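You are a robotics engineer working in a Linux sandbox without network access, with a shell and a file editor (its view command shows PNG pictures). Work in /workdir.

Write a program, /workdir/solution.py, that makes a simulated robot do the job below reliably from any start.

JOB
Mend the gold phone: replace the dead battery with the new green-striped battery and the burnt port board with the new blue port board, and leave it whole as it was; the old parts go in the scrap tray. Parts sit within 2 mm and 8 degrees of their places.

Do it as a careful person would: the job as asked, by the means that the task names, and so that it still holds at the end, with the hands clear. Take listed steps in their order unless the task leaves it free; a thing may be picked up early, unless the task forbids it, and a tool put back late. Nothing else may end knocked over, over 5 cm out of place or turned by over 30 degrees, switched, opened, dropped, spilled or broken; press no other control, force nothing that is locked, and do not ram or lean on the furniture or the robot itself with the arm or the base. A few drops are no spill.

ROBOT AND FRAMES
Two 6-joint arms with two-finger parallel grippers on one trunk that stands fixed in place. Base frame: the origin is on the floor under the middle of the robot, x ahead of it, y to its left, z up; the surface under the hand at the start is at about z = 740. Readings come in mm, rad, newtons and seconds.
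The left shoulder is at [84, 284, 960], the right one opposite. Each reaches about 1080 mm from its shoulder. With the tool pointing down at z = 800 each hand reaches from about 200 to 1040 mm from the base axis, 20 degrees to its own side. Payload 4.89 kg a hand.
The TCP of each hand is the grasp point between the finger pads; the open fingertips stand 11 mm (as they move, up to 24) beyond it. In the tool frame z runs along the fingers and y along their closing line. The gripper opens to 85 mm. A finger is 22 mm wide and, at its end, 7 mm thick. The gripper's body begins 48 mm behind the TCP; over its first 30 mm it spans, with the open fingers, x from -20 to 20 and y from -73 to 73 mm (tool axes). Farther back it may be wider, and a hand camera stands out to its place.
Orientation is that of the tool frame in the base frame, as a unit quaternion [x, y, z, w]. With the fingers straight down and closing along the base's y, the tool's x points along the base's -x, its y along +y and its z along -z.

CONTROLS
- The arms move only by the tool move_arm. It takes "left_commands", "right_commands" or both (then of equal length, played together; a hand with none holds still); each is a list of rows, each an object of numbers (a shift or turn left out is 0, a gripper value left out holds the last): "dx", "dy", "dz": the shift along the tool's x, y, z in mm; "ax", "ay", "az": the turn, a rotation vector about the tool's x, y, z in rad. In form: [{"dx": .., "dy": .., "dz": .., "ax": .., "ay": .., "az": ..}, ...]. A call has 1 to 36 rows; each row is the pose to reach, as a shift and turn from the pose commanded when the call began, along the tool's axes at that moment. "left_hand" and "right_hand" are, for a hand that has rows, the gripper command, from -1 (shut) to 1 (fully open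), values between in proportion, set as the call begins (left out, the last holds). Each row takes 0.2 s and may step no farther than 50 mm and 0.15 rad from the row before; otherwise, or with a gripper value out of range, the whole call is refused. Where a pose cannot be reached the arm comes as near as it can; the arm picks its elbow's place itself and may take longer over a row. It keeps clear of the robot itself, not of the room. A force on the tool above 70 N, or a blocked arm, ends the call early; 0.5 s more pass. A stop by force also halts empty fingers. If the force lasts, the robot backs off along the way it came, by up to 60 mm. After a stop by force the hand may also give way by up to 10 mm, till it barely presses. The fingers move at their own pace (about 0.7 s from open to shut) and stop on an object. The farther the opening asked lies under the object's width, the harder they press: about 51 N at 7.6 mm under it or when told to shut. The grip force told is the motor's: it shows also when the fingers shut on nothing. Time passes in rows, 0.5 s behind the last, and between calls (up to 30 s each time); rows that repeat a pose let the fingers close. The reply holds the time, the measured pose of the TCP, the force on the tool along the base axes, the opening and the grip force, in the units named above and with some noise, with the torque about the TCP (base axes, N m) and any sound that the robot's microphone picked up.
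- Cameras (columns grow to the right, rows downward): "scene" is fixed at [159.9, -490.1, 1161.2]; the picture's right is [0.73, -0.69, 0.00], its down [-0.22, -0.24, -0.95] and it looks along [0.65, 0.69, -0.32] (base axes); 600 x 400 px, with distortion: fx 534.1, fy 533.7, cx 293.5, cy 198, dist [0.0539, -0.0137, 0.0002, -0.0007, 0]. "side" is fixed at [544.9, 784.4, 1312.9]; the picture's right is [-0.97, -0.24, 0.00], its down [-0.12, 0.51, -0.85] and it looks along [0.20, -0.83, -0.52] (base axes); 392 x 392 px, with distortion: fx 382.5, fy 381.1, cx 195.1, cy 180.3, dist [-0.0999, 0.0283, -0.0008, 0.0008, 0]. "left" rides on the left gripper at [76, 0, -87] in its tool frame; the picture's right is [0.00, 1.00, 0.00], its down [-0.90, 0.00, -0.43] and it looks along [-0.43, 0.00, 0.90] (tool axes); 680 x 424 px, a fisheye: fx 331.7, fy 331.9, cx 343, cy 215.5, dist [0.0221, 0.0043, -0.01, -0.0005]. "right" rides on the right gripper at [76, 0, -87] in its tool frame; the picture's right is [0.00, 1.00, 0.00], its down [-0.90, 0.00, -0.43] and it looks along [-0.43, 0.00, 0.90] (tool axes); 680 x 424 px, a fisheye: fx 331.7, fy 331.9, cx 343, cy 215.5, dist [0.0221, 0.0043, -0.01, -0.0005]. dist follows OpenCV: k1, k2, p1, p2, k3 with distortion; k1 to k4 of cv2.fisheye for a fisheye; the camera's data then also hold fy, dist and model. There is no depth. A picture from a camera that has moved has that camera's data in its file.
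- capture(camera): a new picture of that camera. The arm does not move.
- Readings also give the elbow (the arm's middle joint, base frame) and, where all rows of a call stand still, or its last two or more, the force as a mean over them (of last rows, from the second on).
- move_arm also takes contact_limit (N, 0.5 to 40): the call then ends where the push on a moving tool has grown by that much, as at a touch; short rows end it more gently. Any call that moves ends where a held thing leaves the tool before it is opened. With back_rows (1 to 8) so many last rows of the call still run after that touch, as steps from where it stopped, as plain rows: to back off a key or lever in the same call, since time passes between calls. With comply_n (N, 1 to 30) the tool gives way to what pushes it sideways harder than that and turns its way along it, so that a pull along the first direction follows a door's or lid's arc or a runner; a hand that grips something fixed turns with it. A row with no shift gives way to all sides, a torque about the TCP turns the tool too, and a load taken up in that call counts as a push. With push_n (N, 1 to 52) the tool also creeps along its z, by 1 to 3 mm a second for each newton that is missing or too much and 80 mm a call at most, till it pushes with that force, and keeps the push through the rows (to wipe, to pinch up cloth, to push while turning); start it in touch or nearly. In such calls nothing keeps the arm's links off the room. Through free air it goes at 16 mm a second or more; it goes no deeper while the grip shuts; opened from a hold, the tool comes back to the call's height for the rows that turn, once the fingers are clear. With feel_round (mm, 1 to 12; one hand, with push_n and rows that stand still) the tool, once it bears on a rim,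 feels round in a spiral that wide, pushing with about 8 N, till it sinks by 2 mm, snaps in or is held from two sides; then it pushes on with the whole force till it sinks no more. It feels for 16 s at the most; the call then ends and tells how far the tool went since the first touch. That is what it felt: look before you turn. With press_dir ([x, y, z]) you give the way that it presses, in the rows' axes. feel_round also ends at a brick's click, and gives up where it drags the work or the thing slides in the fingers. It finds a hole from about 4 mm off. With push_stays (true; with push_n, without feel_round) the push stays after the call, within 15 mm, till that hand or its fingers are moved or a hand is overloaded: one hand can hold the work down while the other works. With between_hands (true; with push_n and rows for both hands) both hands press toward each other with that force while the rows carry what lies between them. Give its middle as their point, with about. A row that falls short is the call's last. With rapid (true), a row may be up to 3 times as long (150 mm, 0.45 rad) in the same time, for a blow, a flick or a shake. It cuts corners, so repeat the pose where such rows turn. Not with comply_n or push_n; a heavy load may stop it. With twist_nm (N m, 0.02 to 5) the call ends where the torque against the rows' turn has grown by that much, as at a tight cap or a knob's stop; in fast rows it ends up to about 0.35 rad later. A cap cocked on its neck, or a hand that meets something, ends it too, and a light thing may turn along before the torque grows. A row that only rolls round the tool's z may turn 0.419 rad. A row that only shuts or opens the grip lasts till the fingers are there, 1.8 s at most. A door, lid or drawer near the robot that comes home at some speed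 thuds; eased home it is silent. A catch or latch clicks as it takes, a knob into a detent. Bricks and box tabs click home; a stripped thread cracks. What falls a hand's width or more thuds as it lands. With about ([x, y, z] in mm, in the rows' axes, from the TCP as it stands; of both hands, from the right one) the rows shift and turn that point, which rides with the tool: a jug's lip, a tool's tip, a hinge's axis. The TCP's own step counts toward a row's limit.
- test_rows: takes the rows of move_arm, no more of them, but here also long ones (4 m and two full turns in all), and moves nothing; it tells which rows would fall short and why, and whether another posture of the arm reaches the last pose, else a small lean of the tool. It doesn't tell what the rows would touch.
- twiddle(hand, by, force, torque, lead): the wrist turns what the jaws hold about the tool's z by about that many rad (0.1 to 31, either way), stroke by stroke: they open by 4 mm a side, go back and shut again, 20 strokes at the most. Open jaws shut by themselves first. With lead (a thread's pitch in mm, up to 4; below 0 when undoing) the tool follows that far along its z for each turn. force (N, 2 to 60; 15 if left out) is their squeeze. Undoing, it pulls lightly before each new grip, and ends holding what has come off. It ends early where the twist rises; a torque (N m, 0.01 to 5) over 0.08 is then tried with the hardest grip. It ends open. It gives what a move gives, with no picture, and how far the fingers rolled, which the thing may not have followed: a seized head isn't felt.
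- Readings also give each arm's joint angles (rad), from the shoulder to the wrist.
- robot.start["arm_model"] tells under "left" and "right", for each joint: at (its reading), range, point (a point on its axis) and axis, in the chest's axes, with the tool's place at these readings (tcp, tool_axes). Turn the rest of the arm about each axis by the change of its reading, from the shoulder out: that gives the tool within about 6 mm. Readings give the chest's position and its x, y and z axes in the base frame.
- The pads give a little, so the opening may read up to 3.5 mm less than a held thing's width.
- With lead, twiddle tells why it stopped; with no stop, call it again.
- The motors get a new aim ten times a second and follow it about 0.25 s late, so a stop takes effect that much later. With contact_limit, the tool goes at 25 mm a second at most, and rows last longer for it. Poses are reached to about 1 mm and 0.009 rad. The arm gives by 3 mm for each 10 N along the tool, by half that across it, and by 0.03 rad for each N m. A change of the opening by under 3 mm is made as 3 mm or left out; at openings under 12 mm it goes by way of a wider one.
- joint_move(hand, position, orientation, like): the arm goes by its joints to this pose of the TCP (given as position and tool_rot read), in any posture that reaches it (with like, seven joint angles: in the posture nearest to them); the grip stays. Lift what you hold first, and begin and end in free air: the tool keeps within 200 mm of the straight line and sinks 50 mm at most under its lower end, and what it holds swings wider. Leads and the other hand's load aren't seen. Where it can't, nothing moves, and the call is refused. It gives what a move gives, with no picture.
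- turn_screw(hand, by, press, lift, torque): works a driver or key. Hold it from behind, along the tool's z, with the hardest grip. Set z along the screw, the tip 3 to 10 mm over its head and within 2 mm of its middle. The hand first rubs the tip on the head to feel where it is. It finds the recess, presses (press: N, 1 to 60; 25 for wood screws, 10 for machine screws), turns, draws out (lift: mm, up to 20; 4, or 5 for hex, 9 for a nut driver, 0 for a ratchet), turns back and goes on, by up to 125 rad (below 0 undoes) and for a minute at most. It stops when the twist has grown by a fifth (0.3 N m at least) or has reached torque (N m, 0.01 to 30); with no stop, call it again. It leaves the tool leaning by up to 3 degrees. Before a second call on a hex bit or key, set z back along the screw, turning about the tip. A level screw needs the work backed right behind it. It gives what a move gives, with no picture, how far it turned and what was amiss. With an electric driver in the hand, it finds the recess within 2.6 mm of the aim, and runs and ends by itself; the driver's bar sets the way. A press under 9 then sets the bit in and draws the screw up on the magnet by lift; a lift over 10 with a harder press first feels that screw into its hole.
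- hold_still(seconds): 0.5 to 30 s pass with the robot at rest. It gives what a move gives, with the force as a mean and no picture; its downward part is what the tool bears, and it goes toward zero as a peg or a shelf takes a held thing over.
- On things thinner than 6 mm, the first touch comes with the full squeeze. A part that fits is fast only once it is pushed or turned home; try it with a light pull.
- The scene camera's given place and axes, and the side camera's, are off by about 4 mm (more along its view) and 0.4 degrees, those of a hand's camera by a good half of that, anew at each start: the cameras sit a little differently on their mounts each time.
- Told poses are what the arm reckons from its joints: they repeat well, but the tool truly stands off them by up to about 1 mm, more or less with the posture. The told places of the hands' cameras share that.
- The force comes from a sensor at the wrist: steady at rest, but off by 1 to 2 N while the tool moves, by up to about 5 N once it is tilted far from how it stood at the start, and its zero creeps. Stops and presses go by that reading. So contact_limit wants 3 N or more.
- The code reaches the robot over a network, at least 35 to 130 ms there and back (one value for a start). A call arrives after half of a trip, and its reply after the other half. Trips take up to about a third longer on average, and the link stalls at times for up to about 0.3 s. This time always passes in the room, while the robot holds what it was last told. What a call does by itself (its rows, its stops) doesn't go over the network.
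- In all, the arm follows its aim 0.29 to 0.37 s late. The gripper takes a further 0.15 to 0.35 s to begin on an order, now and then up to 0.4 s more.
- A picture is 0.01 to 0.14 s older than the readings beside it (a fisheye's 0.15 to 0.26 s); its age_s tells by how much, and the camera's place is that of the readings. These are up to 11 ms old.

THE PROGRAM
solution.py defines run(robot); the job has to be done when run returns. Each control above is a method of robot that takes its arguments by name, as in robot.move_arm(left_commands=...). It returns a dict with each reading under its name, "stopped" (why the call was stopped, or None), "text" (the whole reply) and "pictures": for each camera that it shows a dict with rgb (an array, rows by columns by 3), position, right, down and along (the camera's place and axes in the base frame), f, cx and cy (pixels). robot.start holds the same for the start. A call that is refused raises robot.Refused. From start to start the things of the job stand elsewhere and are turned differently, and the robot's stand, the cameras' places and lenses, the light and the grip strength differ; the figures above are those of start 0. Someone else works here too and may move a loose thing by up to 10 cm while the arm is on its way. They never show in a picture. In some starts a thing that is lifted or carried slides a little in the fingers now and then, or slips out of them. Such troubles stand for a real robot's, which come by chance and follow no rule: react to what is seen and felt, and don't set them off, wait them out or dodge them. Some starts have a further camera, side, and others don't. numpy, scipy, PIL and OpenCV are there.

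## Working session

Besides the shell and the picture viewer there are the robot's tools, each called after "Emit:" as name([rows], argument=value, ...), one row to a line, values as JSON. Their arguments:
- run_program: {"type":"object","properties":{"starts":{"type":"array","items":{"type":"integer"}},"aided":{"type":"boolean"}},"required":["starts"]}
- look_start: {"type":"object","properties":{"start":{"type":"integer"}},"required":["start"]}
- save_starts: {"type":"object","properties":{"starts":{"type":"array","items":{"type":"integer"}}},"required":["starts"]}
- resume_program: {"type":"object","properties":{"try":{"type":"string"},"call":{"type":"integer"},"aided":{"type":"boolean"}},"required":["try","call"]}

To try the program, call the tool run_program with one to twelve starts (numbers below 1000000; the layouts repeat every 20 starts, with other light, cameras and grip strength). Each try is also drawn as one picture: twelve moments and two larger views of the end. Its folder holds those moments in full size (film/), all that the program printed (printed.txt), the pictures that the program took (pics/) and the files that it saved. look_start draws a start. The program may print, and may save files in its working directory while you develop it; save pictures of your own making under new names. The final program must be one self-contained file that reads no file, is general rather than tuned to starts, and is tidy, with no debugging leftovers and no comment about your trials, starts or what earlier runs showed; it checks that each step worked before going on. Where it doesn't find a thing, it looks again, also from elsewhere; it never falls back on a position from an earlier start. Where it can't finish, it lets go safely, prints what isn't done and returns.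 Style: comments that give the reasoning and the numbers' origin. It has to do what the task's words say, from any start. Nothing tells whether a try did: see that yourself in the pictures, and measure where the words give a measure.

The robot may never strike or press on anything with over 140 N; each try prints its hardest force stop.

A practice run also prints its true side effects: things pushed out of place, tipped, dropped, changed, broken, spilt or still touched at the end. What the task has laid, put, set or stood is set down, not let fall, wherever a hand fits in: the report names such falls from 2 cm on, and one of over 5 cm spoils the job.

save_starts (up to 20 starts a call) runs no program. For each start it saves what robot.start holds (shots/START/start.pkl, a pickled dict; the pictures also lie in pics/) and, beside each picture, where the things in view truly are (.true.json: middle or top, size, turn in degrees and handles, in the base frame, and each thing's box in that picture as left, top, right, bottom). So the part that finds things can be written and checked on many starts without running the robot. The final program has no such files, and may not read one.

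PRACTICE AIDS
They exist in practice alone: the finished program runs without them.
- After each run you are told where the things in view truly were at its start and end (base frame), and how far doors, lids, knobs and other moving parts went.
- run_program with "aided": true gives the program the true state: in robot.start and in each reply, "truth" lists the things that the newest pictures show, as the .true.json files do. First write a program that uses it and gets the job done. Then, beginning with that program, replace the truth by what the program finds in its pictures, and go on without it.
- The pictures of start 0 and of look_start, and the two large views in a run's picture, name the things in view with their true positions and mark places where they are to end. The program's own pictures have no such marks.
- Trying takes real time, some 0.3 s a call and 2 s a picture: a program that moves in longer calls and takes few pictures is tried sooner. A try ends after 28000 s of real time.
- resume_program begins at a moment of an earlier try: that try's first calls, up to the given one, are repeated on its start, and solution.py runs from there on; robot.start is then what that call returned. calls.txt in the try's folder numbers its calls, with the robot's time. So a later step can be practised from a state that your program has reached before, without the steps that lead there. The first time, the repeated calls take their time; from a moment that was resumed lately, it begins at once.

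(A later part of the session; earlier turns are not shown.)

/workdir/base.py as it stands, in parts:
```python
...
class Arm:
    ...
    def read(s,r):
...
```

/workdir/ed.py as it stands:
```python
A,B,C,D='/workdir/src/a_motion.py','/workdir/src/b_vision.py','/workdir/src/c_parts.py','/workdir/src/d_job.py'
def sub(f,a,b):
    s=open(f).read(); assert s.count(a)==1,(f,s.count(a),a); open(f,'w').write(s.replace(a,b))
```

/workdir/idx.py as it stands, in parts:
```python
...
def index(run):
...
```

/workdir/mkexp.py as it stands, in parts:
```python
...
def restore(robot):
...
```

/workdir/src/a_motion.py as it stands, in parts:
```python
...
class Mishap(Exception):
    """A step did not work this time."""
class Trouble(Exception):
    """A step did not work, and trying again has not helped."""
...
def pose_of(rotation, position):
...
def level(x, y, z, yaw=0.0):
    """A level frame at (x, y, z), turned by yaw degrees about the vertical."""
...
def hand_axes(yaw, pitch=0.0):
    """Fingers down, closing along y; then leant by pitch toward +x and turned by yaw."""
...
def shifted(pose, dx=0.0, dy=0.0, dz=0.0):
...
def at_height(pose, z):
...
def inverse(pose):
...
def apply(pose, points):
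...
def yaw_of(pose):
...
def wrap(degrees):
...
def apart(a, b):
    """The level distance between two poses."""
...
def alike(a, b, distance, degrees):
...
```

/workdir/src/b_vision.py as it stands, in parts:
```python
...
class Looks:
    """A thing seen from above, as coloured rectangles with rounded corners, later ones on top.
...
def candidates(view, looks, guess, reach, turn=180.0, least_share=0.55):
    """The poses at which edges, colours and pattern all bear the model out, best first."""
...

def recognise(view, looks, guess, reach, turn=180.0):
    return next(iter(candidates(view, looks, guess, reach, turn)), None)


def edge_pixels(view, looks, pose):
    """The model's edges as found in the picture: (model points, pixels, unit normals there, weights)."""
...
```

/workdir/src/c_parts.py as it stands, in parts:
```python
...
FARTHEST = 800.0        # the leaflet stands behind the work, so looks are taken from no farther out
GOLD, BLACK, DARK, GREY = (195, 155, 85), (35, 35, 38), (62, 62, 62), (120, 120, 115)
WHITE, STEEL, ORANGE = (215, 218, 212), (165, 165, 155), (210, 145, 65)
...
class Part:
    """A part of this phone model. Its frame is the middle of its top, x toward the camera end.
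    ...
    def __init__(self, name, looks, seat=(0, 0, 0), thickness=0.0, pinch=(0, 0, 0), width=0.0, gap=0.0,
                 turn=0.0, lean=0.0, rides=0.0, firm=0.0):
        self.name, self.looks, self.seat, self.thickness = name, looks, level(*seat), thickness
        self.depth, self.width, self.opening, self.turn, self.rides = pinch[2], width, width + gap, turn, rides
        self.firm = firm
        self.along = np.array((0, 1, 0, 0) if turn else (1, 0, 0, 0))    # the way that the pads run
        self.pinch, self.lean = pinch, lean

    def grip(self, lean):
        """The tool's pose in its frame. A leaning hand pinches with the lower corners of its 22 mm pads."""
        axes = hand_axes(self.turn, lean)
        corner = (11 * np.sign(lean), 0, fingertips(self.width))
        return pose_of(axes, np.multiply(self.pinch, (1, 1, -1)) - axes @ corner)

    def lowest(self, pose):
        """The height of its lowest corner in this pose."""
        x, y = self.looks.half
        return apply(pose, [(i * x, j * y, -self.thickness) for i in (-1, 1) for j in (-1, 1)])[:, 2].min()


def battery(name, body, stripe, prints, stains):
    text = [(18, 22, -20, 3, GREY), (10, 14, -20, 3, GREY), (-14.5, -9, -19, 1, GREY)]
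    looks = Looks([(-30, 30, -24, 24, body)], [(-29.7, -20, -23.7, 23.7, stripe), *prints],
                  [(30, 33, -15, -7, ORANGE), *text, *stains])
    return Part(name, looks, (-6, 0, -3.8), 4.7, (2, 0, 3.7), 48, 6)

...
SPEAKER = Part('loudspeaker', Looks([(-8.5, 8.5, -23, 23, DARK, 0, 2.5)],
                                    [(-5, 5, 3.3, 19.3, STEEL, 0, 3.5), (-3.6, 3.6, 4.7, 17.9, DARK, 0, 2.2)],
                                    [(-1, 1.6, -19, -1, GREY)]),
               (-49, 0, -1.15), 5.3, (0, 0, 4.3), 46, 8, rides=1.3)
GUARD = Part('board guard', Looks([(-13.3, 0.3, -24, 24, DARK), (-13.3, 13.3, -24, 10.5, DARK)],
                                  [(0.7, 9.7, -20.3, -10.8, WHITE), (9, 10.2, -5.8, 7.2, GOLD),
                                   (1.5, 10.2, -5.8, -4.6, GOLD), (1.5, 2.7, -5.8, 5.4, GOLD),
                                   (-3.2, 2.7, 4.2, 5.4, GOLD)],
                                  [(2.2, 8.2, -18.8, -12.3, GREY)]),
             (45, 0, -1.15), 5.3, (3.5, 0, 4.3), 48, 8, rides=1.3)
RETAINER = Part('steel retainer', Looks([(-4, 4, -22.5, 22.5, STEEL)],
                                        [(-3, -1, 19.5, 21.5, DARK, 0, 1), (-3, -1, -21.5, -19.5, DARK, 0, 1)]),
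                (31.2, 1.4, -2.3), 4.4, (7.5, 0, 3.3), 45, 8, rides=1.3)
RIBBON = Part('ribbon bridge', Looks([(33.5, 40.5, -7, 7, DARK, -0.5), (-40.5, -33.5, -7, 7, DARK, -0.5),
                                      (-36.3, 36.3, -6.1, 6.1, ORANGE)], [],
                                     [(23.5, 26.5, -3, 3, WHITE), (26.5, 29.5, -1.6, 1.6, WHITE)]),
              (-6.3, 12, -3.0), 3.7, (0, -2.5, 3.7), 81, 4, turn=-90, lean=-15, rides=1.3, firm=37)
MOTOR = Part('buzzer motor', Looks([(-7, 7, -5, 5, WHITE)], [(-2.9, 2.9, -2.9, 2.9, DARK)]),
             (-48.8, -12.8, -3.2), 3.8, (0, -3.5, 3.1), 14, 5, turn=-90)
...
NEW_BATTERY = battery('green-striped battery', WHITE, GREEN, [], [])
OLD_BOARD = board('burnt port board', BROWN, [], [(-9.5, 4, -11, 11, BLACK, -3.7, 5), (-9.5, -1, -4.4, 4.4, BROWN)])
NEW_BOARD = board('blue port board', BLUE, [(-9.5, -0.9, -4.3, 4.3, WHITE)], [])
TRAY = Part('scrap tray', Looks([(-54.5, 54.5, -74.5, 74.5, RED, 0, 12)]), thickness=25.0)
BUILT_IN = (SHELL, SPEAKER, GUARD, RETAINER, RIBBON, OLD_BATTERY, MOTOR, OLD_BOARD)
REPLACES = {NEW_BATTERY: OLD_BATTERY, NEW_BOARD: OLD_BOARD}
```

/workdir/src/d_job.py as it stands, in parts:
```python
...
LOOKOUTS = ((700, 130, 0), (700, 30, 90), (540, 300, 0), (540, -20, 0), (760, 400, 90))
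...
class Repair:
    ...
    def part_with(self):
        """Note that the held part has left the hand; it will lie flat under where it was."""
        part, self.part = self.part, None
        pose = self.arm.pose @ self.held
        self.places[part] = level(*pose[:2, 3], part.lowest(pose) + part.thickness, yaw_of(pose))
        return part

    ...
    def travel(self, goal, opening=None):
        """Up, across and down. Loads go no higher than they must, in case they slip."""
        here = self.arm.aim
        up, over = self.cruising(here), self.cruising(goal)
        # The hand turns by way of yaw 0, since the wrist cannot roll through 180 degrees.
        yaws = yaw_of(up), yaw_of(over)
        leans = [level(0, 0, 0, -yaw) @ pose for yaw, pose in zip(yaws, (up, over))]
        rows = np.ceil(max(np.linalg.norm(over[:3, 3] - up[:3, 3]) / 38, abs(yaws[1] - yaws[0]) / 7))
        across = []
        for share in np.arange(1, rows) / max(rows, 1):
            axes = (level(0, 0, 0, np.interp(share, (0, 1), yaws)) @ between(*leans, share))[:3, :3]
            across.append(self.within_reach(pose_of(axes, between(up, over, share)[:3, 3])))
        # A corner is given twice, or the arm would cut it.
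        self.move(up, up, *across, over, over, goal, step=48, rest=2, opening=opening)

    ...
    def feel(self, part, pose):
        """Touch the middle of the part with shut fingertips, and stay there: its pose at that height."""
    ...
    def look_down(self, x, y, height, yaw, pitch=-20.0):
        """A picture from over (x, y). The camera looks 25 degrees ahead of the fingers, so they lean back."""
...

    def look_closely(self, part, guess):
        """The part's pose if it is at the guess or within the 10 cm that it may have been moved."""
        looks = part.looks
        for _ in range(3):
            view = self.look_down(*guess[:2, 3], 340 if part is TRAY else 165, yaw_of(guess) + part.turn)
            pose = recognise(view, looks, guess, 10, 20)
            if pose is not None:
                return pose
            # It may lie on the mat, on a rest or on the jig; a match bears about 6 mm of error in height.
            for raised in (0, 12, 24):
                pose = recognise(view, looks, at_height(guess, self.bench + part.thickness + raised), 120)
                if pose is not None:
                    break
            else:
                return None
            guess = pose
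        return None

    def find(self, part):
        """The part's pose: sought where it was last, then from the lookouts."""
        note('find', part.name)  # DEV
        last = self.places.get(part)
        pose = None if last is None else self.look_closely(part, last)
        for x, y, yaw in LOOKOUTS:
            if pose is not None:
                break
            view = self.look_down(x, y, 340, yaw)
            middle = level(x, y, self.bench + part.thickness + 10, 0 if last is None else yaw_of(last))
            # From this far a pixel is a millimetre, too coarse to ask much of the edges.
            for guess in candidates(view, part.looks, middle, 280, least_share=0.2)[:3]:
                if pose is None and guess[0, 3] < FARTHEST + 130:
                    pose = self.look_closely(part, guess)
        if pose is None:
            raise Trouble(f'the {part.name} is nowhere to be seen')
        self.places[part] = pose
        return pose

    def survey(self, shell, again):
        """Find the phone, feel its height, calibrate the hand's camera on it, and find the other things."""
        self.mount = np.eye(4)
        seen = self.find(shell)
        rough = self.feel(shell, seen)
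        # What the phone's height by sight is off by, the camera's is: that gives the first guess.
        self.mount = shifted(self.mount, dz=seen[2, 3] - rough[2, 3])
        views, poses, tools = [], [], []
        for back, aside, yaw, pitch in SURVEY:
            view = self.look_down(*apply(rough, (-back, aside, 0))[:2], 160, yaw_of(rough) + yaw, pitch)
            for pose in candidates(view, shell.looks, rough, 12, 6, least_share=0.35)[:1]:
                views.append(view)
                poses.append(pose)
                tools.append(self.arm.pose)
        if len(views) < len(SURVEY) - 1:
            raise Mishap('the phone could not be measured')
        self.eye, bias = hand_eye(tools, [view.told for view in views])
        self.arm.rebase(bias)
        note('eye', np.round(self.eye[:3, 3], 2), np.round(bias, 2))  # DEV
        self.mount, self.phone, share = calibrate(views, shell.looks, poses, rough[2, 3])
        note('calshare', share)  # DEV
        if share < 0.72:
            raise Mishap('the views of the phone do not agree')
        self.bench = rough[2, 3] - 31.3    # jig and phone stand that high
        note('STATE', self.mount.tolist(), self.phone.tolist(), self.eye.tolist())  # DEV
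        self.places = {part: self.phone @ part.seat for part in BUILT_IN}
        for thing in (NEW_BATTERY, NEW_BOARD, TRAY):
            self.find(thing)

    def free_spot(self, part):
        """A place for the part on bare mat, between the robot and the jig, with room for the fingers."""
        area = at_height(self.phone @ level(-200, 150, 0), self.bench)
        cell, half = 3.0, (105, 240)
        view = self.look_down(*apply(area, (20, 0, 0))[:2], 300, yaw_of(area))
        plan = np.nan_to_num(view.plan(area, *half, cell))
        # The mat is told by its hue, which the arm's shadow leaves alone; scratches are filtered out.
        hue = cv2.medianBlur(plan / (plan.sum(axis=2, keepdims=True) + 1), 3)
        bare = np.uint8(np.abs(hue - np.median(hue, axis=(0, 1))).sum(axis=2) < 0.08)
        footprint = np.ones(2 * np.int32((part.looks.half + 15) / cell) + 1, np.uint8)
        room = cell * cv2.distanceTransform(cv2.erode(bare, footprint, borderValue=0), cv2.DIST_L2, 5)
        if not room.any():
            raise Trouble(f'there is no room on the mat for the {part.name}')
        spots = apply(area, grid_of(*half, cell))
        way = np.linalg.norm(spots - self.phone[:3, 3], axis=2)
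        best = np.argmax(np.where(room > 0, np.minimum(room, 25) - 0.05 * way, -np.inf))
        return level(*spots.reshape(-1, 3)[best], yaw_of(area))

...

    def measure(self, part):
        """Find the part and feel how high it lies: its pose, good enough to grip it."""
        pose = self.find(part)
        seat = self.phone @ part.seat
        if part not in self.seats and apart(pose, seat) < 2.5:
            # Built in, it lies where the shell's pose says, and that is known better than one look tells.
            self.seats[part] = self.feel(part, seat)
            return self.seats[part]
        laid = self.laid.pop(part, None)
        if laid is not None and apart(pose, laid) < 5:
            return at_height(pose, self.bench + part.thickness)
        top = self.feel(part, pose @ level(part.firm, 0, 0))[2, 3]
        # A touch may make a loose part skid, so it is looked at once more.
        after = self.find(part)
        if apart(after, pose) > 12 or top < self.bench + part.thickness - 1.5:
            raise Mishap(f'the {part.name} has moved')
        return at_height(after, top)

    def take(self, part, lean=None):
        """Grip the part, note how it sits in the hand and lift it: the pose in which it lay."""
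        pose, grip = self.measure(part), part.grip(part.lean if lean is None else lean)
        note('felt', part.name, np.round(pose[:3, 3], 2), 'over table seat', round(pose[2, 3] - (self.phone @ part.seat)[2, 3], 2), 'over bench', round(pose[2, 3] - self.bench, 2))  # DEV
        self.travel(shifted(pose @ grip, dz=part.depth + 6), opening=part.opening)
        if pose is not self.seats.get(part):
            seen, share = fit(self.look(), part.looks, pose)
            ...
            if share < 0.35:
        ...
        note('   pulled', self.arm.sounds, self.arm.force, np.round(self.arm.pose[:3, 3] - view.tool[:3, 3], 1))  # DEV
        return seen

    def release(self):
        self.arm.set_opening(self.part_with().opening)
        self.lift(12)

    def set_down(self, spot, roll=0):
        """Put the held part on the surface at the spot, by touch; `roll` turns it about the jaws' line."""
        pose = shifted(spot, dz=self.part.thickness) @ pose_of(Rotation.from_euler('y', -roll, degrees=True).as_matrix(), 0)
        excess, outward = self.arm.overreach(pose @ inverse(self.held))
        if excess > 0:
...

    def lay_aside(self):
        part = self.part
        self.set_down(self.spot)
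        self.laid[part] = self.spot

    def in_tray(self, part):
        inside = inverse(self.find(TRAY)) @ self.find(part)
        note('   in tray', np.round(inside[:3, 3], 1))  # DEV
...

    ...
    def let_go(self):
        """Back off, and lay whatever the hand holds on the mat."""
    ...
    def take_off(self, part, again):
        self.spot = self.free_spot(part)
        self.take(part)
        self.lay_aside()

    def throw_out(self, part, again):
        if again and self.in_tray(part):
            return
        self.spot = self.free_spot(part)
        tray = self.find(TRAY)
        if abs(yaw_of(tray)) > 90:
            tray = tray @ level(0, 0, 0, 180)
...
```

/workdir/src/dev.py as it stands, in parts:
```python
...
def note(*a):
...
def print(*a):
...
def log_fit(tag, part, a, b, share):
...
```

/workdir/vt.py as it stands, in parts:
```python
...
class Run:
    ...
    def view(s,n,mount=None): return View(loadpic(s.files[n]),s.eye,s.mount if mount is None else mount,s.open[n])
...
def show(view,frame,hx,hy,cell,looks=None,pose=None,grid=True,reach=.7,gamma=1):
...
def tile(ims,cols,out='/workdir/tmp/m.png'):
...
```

View /workdir/tmp/m.png

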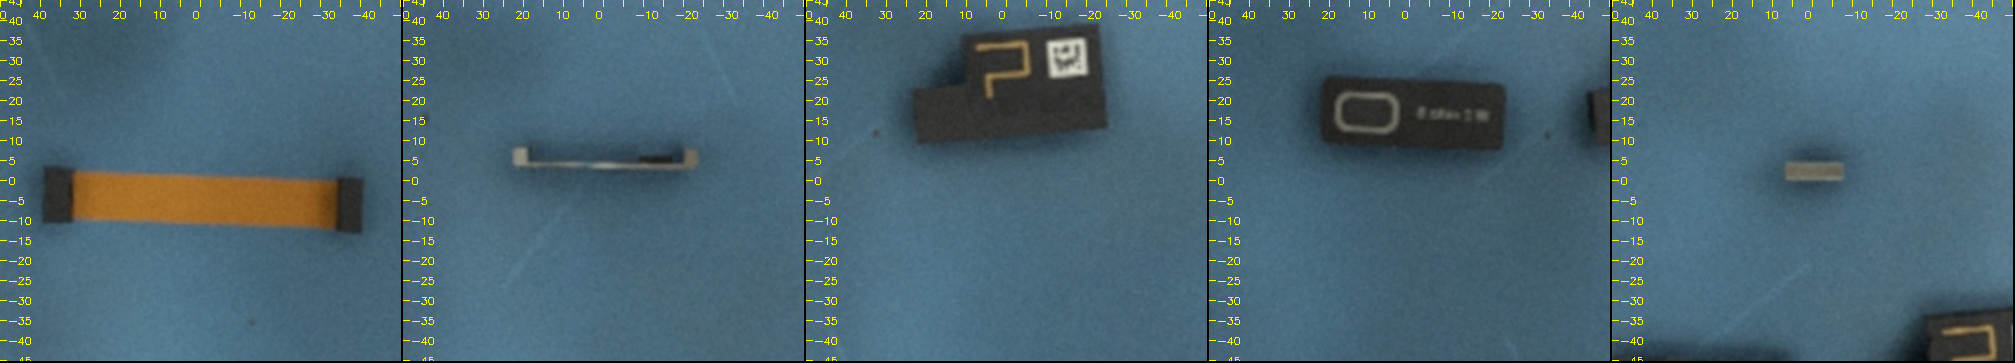

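```bash
cd /workdir && python - <<'EOF'
from vt import *
R=Run('033_start0')
ims=[show(R.view(n),level(530,380,742),110,200,.8,grid=False) for n in (7,11,14,18,21,25,28,32)]
tile(ims,4)
EOF
ls runs/033_start0/film
```

```text
00_0s.png
01_32s.png
02_64s.png
03_112s.png
04_143s.png
05_183s.png
06_231s.png
07_285s.png
08_357s.png
09_492s.png
10_614s.png
11_733s.png
```

View /workdir/tmp/m.png

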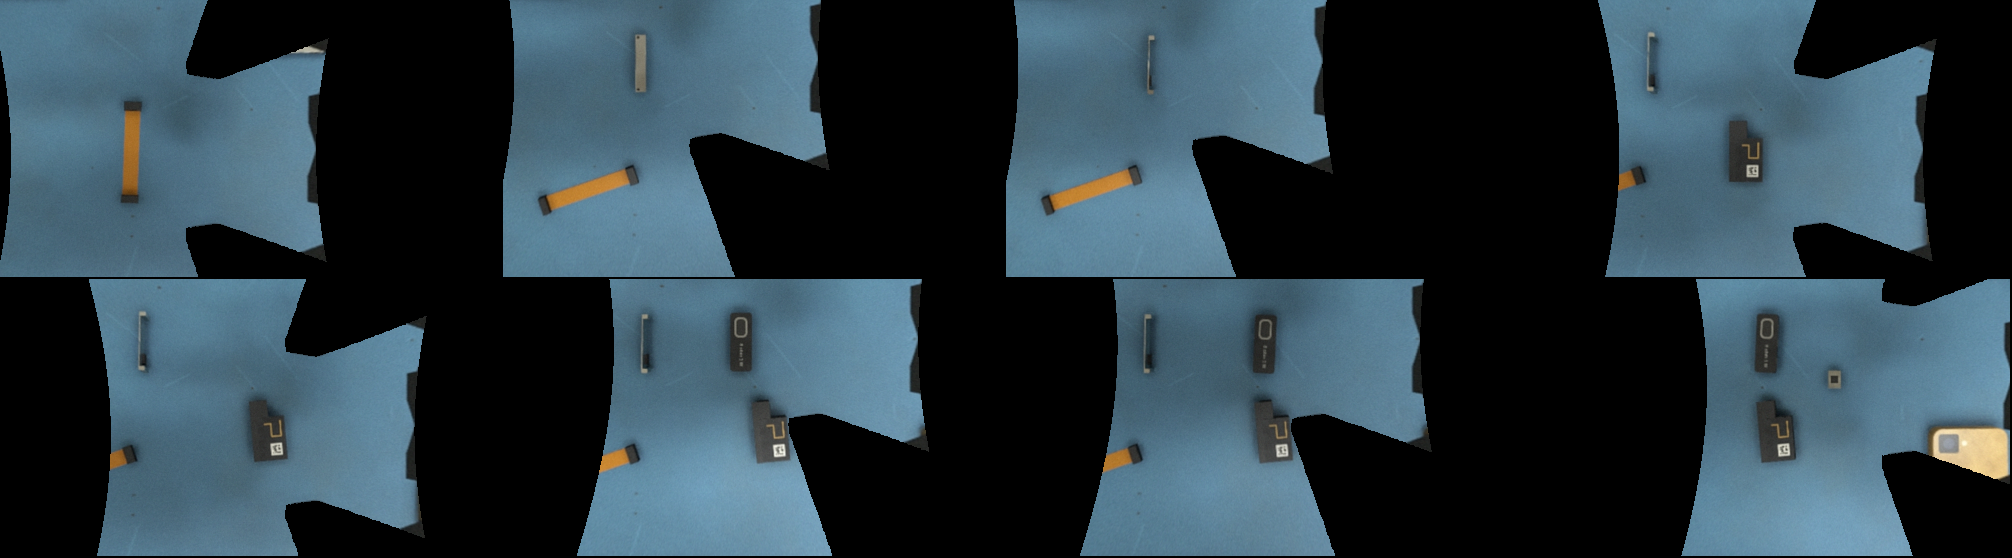

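```bash
cd /workdir && python - <<'EOF'
from ed import *
sub(C,'''        self.pinch, self.lean = pinch, lean

    def grip(self, lean):
        """The tool's pose in its frame. A leaning hand pinches with the lower corners of its 22 mm pads."""
        axes = hand_axes(self.turn, lean)
''','''        self.pinch, self.lean = pinch, lean
        self.whole, self.sides = self, [self]

    def may_lie(self, height, solids, prints=(), width=None):
        """Add a way in which it may lie after a fall, on its back or on an edge, and look from above then."""
        looks = Looks(solids, prints)
        # It is pinched by its ends, near the side that comes up when it is rolled over.
        ahead = level(0, 0, 0, self.turn)[:2, 0]
        pinch = ahead * max(np.abs(ahead) @ looks.half - 3, 0)
        width = width or self.width
        side = Part(self.name, looks, thickness=height, pinch=(*pinch, min(height - 0.3, 6)), width=width,
                    gap=min(85 - width, 10), turn=self.turn, firm=self.firm)
        side.whole = self
        self.sides.append(side)

    def grip(self, lean, about_face=False):
        """The tool's pose in its frame. A leaning hand pinches with the lower corners of its 22 mm pads."""
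        axes = hand_axes(self.turn + 180 * about_face, lean)
''')
s=open(D).read()
i=s.index("    def look_closely(");j=s.index("    def survey(")
s=s[:i]+'''    def look_closely(self, part, guess):
        """(The side up, its pose) if the part is at the guess or within the 10 cm that it may have been moved."""
        for _ in range(3):
            view = self.look_down(*guess[:2, 3], 340 if part is TRAY else 165, yaw_of(guess) + part.turn)
            for side in part.sides:
                for pose in candidates(view, side.looks, guess, 10, 20)[:1]:
                    return side, pose
            # It may lie on the mat, on a rest or on the jig; a match bears about 6 mm of error in height.
            guess = next((pose for side in part.sides for raised in (0, 12, 24) for pose in candidates(
                view, side.looks, at_height(guess, self.bench + side.thickness + raised), 120)), None)
            if guess is None:
                break
        return None

    def clues(self, part):
        """Where the part may be: where it was last, then wherever the lookouts show its like."""
        last = self.places.get(part)
        if last is not None:
            yield last
        for x, y, yaw in LOOKOUTS:
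            view = self.look_down(x, y, 340, yaw)
            middle = level(x, y, self.bench + part.thickness + 10, 0 if last is None else yaw_of(last))
            # From this far a pixel is a millimetre, too coarse to ask much of the edges.
            for guess in candidates(view, part.looks, middle, 280, least_share=0.2)[:3]:
                if guess[0, 3] < FARTHEST + 130:
                    yield guess

    def find(self, part):
        """Which side of the part is up, and its pose."""
        note('find', part.name)  # DEV
        for guess in self.clues(part):
            found = self.look_closely(part, guess)
            if found:
                self.places[part] = found[1]
                if found[0] is not part: note('   SIDE', part.sides.index(found[0]), np.round(found[1][:3, 3], 1), round(yaw_of(found[1])))  # DEV
                return found
        raise Trouble(f'the {part.name} is nowhere to be seen')

'''+s[j:]
open(D,'w').write(s)
sub(B,'''def recognise(view, looks, guess, reach, turn=180.0):
    return next(iter(candidates(view, looks, guess, reach, turn)), None)


''','')
sub(D,"seen = self.find(shell)","_, seen = self.find(shell)")
sub(D,"self.places[part] = level(*pose[:2, 3], part.lowest","self.places[part.whole] = level(*pose[:2, 3], part.lowest")
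sub(D,'''        # The hand turns by way of yaw 0, since the wrist cannot roll through 180 degrees.
        yaws = yaw_of(up), yaw_of(over)
''','''        # Over the work, the wrist's roll has its stop at a yaw of about 150 degrees: go round the other way.
        yaws = [wrap(yaw_of(pose) + 30) - 30 for pose in (up, over)]
''')
sub(D,'''    def free_spot(self, part):
        """A place for the part on bare mat, between the robot and the jig, with room for the fingers."""
''','''    def free_spot(self, part, to_roll=False):
        """A place for the part on bare mat, between the robot and the jig, with room for the fingers.

        To be rolled it lies well clear of the jig, with the jaws' line toward the robot; from there
        the wrist can bring it home whichever way round it comes up.
        """
''')
sub(D,'''        footprint = np.ones(2 * np.int32((part.looks.half + 15) / cell) + 1, np.uint8)
''','''        turn = -90 - part.turn if to_roll else 0
        size = np.full(2, part.looks.radius) if to_roll else part.looks.half
        footprint = np.ones(2 * np.int32((size + 15) / cell) + 1, np.uint8)
''')
sub(D,"way = np.linalg.norm(spots - self.phone[:3, 3], axis=2)","way = np.linalg.norm(spots - apply(self.phone, (-220, 280, 0) if to_roll else (0, 0, 0)), axis=2)")
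sub(D,"[best], yaw_of(area))","[best], yaw_of(area) + turn)")
s=open(D).read()
i=s.index("    def measure(");j=s.index("        self.travel(shifted(pose @ grip, dz=part.depth + 6)")
s=s[:i]+'''    def measure(self, part):
        """Find the part and feel how high it lies: the side up, and its pose, good enough to grip it."""
        side, pose = self.find(part)
        seat, laid = self.phone @ part.seat, self.laid.pop(part, None)
        if part not in self.seats and apart(pose, seat) < 2.5:
            # Built in, it lies where the shell's pose says, and that is known better than one look tells.
            self.seats[part] = self.feel(part, seat)
            return part, self.seats[part]
        if laid is not None and apart(pose, laid) < 25:
            return side, at_height(pose, self.bench + side.thickness)
        top = self.feel(side, pose @ level(side.firm, 0, 0))[2, 3]
        # A touch may make a loose part skid, so it is looked at once more.
        side_after, after = self.find(part)
        if side_after is not side or apart(after, pose) > 12 or top < self.bench + side.thickness - 1.5:
            raise Mishap(f'the {part.name} has moved')
        return side, at_height(after, top)

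    def take(self, part, lean=None):
        """Grip the part, note how it sits in the hand and lift it."""
        part, pose = self.measure(part)
        past_stop = abs(wrap(yaw_of(pose) + part.turn - 150)) < 35
        grip = part.grip(part.lean if lean is None else lean, about_face=past_stop)
        note('felt', part.name, np.round(pose[:3, 3], 2), 'over table seat', round(pose[2, 3] - (self.phone @ part.seat)[2, 3], 2), 'over bench', round(pose[2, 3] - self.bench, 2))  # DEV
'''+s[j:]
s=s.replace("        return seen\n\n    def release","\n    def release")
open(D,'w').write(s)
sub(D,'''        pose = shifted(spot, dz=self.part.thickness) @ pose_of(Rotation.from_euler('y', -roll, degrees=True).as_matrix(), 0)
''','''        rolled = hand_axes(self.part.turn, roll) @ hand_axes(self.part.turn).T
        pose = spot @ pose_of(rolled, (0, 0, self.part.thickness))
''')
sub(D,'''    def lay_aside(self):
        part = self.part
        self.set_down(self.spot)
        self.laid[part] = self.spot
''','''    def lay_aside(self, roll=0):
        part = self.part.whole
        self.set_down(self.spot, roll)
        self.laid[part] = self.spot

    def turn_up(self, part):
        """If the part has fallen on its back or an edge, roll it over till its face shows."""
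        for roll in (0, 110, 110, 110, 110):
            if self.find(part)[0] is part:
                return
            if not roll:
                self.spot = self.free_spot(part, to_roll=True)
            # Its knuckles let the hand lean 65 degrees one way, its camera 45 the other.
            self.take(part, lean=-65 if roll else None)
            self.lay_aside(roll)
        raise Mishap(f'the {part.name} will not lie face up')
''')
sub(D,"inverse(self.find(TRAY)) @ self.find(part)","inverse(self.find(TRAY)[1]) @ self.find(part)[1]")
sub(D,'''        pose = self.find(part)
        log_fit('placed', part, seat, pose, 1)  # DEV
        if not alike(pose, seat, 1.5, 4):''','''        side, pose = self.find(part)
        log_fit('placed', part, seat, pose, 1)  # DEV
        if side is not part or not alike(pose, seat, 1.5, 4):''')
sub(D,"        tray = self.find(TRAY)\n","        _, tray = self.find(TRAY)\n")
sub(D,'''        self.spot = self.free_spot(part)
        if self.take(part)[2, 3] > self.bench + part.thickness + 1 and again:
            # Where a mishap left it, it may have lain tilted: it is gripped anew from the flat mat.
            self.lay_aside()
            self.take(part)
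''','''        if again:
            self.turn_up(part)
            if part not in self.laid:
                # Where the mishap left it, it may lie tilted: it is to be gripped from the flat mat.
                self.take_off(part, again)
        self.spot = self.free_spot(part)
        self.take(part)
        if self.part is not part:
            raise Mishap(f'the {part.name} was not lying face up')
''')
sub(C,'''BUILT_IN =''','''RIBBON.may_lie(3.7, [(-34, 34, -6.1, 6.1, ORANGE, -3.2), (33.5, 40.5, -7, 7, DARK), (-40.5, -33.5, -7, 7, DARK)])
RETAINER.may_lie(8, [(1.4, 2.2, -22.5, 22.5, STEEL), (-2.2, 2.2, 19.5, 22.5, STEEL), (-2.2, 2.2, -22.5, -19.5, STEEL)])
MOTOR.may_lie(10, [(-7, 7, -1.9, 1.9, STEEL)])
BUILT_IN =''')
EOF
cat > src/exp.py <<'EOF'
import copy
def run(robot):
    job = restore(robot)
    at = {RIBBON: (518.4, 324.4), RETAINER: (601.7, 341.6), GUARD: (524.5, 146.8), SPEAKER: (584.5, 126.1), MOTOR: (593.6, 180.7)}
    for p, (x, y) in at.items():
        job.places[p] = job.laid[p] = level(x, y, job.bench + p.thickness)
    job.places[NEW_BOARD] = level(651, -63, 757.7, -10)
    job.places[NEW_BATTERY] = level(666.7, 28, 757.5, -10)
    del job.seats[OLD_BOARD]
    for p in (GUARD, SPEAKER, MOTOR, RETAINER, RIBBON, NEW_BOARD, OLD_BOARD, NEW_BATTERY):
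        try:
            note('=====', p.name)
            job.spot = job.free_spot(p, True)
            job.take(p)
            if p in (NEW_BOARD, OLD_BOARD):
                job.spot = job.spot @ level(0, 0, 0, -90)
            job.lay_aside()
            if p in (NEW_BOARD, OLD_BOARD):
                p.turn, p.width, p.opening, p.depth, p.along = 0, 46, 54, 4.8, np.array((1, 0, 0, 0))
                job.places[p] = job.places[p]
            half = p.looks.half[1 if p.turn else 0]
            u = -3 if p is GUARD else half - 3
            p.pinch = (0, -u, p.depth) if p.turn else (u, 0, p.depth)
            for k in range(2):
                job.take(p, -65)
                job.lay_aside(110 if p is not RIBBON else 88)
                v = job.look_down(*job.places[p][:2, 3], 165, -90)
                log_fit('rolled', p, job.places[p] @ level(0, 0, 0, p.turn), job.places[p], 1)
                if p not in (MOTOR, RETAINER) or not candidates(v, p.sides[1].looks, at_height(job.places[p], 749), 20, 30): break
        except (Mishap, Trouble) as e:
            print(e); job.let_go()
EOF
python mkexp.py 032_start0 src/exp.py
```

```text
(no output)
```

Emit:
resume_program(try="032_start0", call=220)

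```text
start 0: the program ran to its end; ended at 754 s after 194 calls; force stops 0; side effects: none; picture: runs/034_start0/film.png
truly, at the start (base frame, mm): green-striped battery middle [670.0, 27.0, 755.0], turned -100.0 degrees; blue port board middle [650.0, -64.0, 755.0], turned -100.0 degrees; phone mid frame middle [739.0, 147.0, 765.0], turned -90.0 degrees; gold back shell middle [739.0, 147.0, 767.0], turned -90.0 degrees; scrap top [825.0, -62.0, 744.0], turned -112.0 degrees; rubber press pad middle [677.0, -382.0, 757.0], turned -90.0 degrees; ribbed rest middle [759.0, 347.0, 745.0], turned -90.0 degrees; new display middle [572.0, -382.0, 753.0], turned 180.0 degrees; display rest middle [622.0, -382.0, 746.0], turned -90.0 degrees; spares rest middle [658.0, -19.0, 746.0], turned -100.0 degrees; yellow sim card middle [681.0, 575.0, 753.0], turned -90.0 degrees; coin motor middle [754.0, 567.0, 755.0], turned -90.0 degrees; scrap tray middle [825.0, -62.0, 752.0], turned -112.0 degrees; white torch module middle [754.0, 619.0, 755.0], turned -90.0 degrees; steel board shield middle [831.0, 575.0, 755.0], turned -90.0 degrees; ringer speaker middle [681.0, 647.0, 755.0], turned -90.0 degrees
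truly, at the end (base frame, mm): green-striped battery middle [670.0, 27.0, 755.0], turned -100.0 degrees; blue port board middle [592.0, 338.0, 742.0], turned 144.0 degrees; steel buzzer motor middle [518.0, 492.0, 742.0], turned -90.0 degrees; phone mid frame middle [739.0, 147.0, 765.0], turned -90.0 degrees; orange ribbon bridge middle [518.0, 324.0, 742.0], turned -90.0 degrees; steel retainer middle [578.0, 486.0, 742.0], turned -180.0 degrees; black board guard middle [517.0, 432.0, 743.0], turned -177.0 degrees; loudspeaker unit middle [517.0, 155.0, 743.0], turned 178.0 degrees; gold back shell middle [543.0, 249.0, 744.0], turned -90.0 degrees; dead battery middle [819.0, -77.0, 746.0], turned -113.0 degrees; burnt port board middle [540.0, 353.0, 742.0], turned 163.0 degrees; scrap top [825.0, -62.0, 744.0], turned -112.0 degrees; ribbed rest middle [759.0, 347.0, 745.0], turned -90.0 degrees; new display middle [572.0, -382.0, 753.0], turned 180.0 degrees; yellow sim card middle [681.0, 575.0, 753.0], turned -90.0 degrees; red frame middle [637.0, -617.0, 756.0], turned 180.0 degrees
the arm was stopped: out of reach
the arm was stopped: out of reach
there is no room on the mat for the ribbon bridge
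the arm was stopped: out of reach
the arm was stopped: out of reach
the arm was stopped: out of reach
the arm was stopped: out of reach
there is no room on the mat for the green-striped battery
```

```bash
cd /workdir && ls && wc -l src/*.py && cat src/a_motion.py
```

```text
base.py
build.sh
cal.py
crop.py
ed.py
geo.py
idx.py
ik.py
lg.sh
m1.py
m2.py
m3.py
m4.py
m5.py
m6.py
m7.py
m8.py
m9.py
main.py
mkexp.py
mont.py
n1.py
n10.py
n11.py
n12.py
n13.py
n14.py
n2.py
n3.py
n4.py
n5.py
n6.py
n7.py
n8.py
n9.py
old.py
ortho.py
pics
runs
shots
solution.py
src
start0
summ.py
t.py
tmp
tr.py
vt.py
  165 src/a_motion.py
  314 src/b_vision.py
   23 src/c_models.py
  106 src/c_parts.py
   19 src/cbase.py
   53 src/collect.py
  434 src/d_job.py
   25 src/dev.py
   31 src/exp.py
 1170 total
from collections import namedtuple

import cv2
import numpy as np
from scipy.optimize import least_squares
from scipy.spatial.transform import Rotation


class Mishap(Exception):
    """A step did not work this time."""


class Trouble(Exception):
    """A step did not work, and trying again has not helped."""


# ---------------------------------------------------------------- poses (4 x 4, mm)

def pose_of(rotation, position):
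    pose = np.eye(4)
    pose[:3, :3], pose[:3, 3] = rotation, position
    return pose


def level(x, y, z, yaw=0.0):
    """A level frame at (x, y, z), turned by yaw degrees about the vertical."""
    return pose_of(Rotation.from_euler('z', yaw, degrees=True).as_matrix(), (x, y, z))


def hand_axes(yaw, pitch=0.0):
    """Fingers down, closing along y; then leant by pitch toward +x and turned by yaw."""
    return Rotation.from_euler('ZY', (yaw, 180.0 - pitch), degrees=True).as_matrix()


def shifted(pose, dx=0.0, dy=0.0, dz=0.0):
    return level(dx, dy, dz) @ pose


def at_height(pose, z):
    return shifted(pose, dz=z - pose[2, 3])


def inverse(pose):
    return pose_of(pose[:3, :3].T, -pose[:3, :3].T @ pose[:3, 3])


def apply(pose, points):
    return np.asarray(points, float) @ pose[:3, :3].T + pose[:3, 3]


def yaw_of(pose):
    return float(np.degrees(np.arctan2(-pose[0, 1], pose[1, 1])))


def wrap(degrees):
    return (degrees + 180.0) % 360.0 - 180.0


def apart(a, b):
    """The level distance between two poses."""
    return float(np.hypot(*(a[:2, 3] - b[:2, 3])))


def alike(a, b, distance, degrees):
    return apart(a, b) < distance and abs(wrap(yaw_of(a) - yaw_of(b))) < degrees


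def turn_of(pose):
    return Rotation.from_matrix(pose[:3, :3]).as_rotvec()


def between(a, b, share):
    turn = Rotation.from_rotvec(share * turn_of(inverse(a) @ b)).as_matrix()
    return pose_of(a[:3, :3] @ turn, a[:3, 3] + share * (b[:3, 3] - a[:3, 3]))


def fingertips(opening):
    """How far the fingertips stand beyond the TCP: their linkage swings them out as they shut."""
    return float(np.interp(opening, (0, 10, 20, 35, 48, 58, 70, 85),
                           (23.4, 23.8, 23.7, 22.7, 21.0, 18.8, 15.9, 10.5)))


# ---------------------------------------------------------------- the arm

TOUCH = 'changed by as much as was asked'    # how a reply words a stop by contact_limit


class Arm:
    """One arm, driven to absolute poses.

    Rows count from the commanded pose, which is not reported. It is tracked in `aim`, and
    drawn toward the measured pose while the hand hangs free, which also works off friction.
    """

    def __init__(self, robot, side):
        self.robot, self.side = robot, side
        self.sounds = []
        self.bias = np.zeros(3)
        self._read(robot.hold_still(seconds=0.5))
        self.aim = self.pose.copy()
        self.foot = np.array(robot.start['arm_model'][side]['point'][0][:2], float)

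    def _read(self, reply):
        rotation = Rotation.from_quat(reply[self.side + '_tool_rot']).as_matrix()
        self.pose = pose_of(rotation, reply[self.side + '_position'] - self.bias)
        self.force = np.array(reply[self.side + '_wrist_force'], float)
        self.opening = reply[self.side + '_gripper_width']
        self.sounds += [line for line in reply['text'].splitlines() if line.startswith('heard')]

    @property
    def z(self):
        return self.pose[2, 3]

    def rebase(self, bias):
        """From now on take this much more off the position readings."""
        self.bias = self.bias + bias
        self.pose, self.aim = shifted(self.pose, *-bias), shifted(self.aim, *-bias)

    def heard(self, word):
        return any(word in line for line in self.sounds)

    def overreach(self, pose):
        """By how many mm the pose is too far out, and the level direction in which."""
        # By the arm model the wrist is 242 mm behind the TCP and gets 895 mm from the first axis.
        way = apply(pose, (0, 0, -242))[:2] - self.foot
        distance = np.linalg.norm(way)
        return distance - 875.0, way / distance

    def move(self, *goals, step=40.0, rest=0, opening=None, heed=0.4, **limits):
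        """Go through the goals in straight lines; the reason if the call was stopped, else None.

        `heed` is the share of the remaining error that the next move makes up for; 0 in contact.
        """
        path, last = [], self.aim
        for goal in goals:
            way = inverse(last) @ goal
            rows = int(np.ceil(max(np.linalg.norm(way[:3, 3]) / step,
                                   np.linalg.norm(turn_of(way)) / 0.14, 1e-6)))
            path += [between(last, goal, (i + 1) / rows) for i in range(rows)]
            last = goal
        path += [last] * rest
        if opening is not None:
            limits[self.side + '_hand'] = float(np.clip(opening / 42.5 - 1.0, -1.0, 1.0))
        for first in range(0, len(path), 36):
            leg = path[first:first + 36]
            rows = [dict(zip(('dx', 'dy', 'dz', 'ax', 'ay', 'az'),
                             map(float, (*way[:3, 3], *turn_of(way)))))
                    for way in (inverse(self.aim) @ pose for pose in leg)]
            reply = self.robot.move_arm(**{self.side + '_commands': rows}, **limits)
            self._read(reply)
            trace(self, reply, leg, limits)  # DEV
            if TOUCH in (reply['stopped'] or ''):
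                # The commanded pose stays on its line, as far along as the tool got.
                line = leg[-1][:3, 3] - self.aim[:3, 3]
                share = (self.pose[:3, 3] - self.aim[:3, 3]) @ line / max(line @ line, 1e-9)
                self.aim = between(self.aim, leg[-1], np.clip(share, 0.0, 1.0))
                return TOUCH
            if reply['stopped'] or 'out of reach' in reply['text']:
                self.aim = self.pose.copy()
                return reply['stopped'] or 'out of reach'
            self.aim = between(leg[-1], self.pose, heed)
        return None

    def set_opening(self, opening):
        return self.move(self.aim, opening=opening, rest=2, heed=0.0)
```

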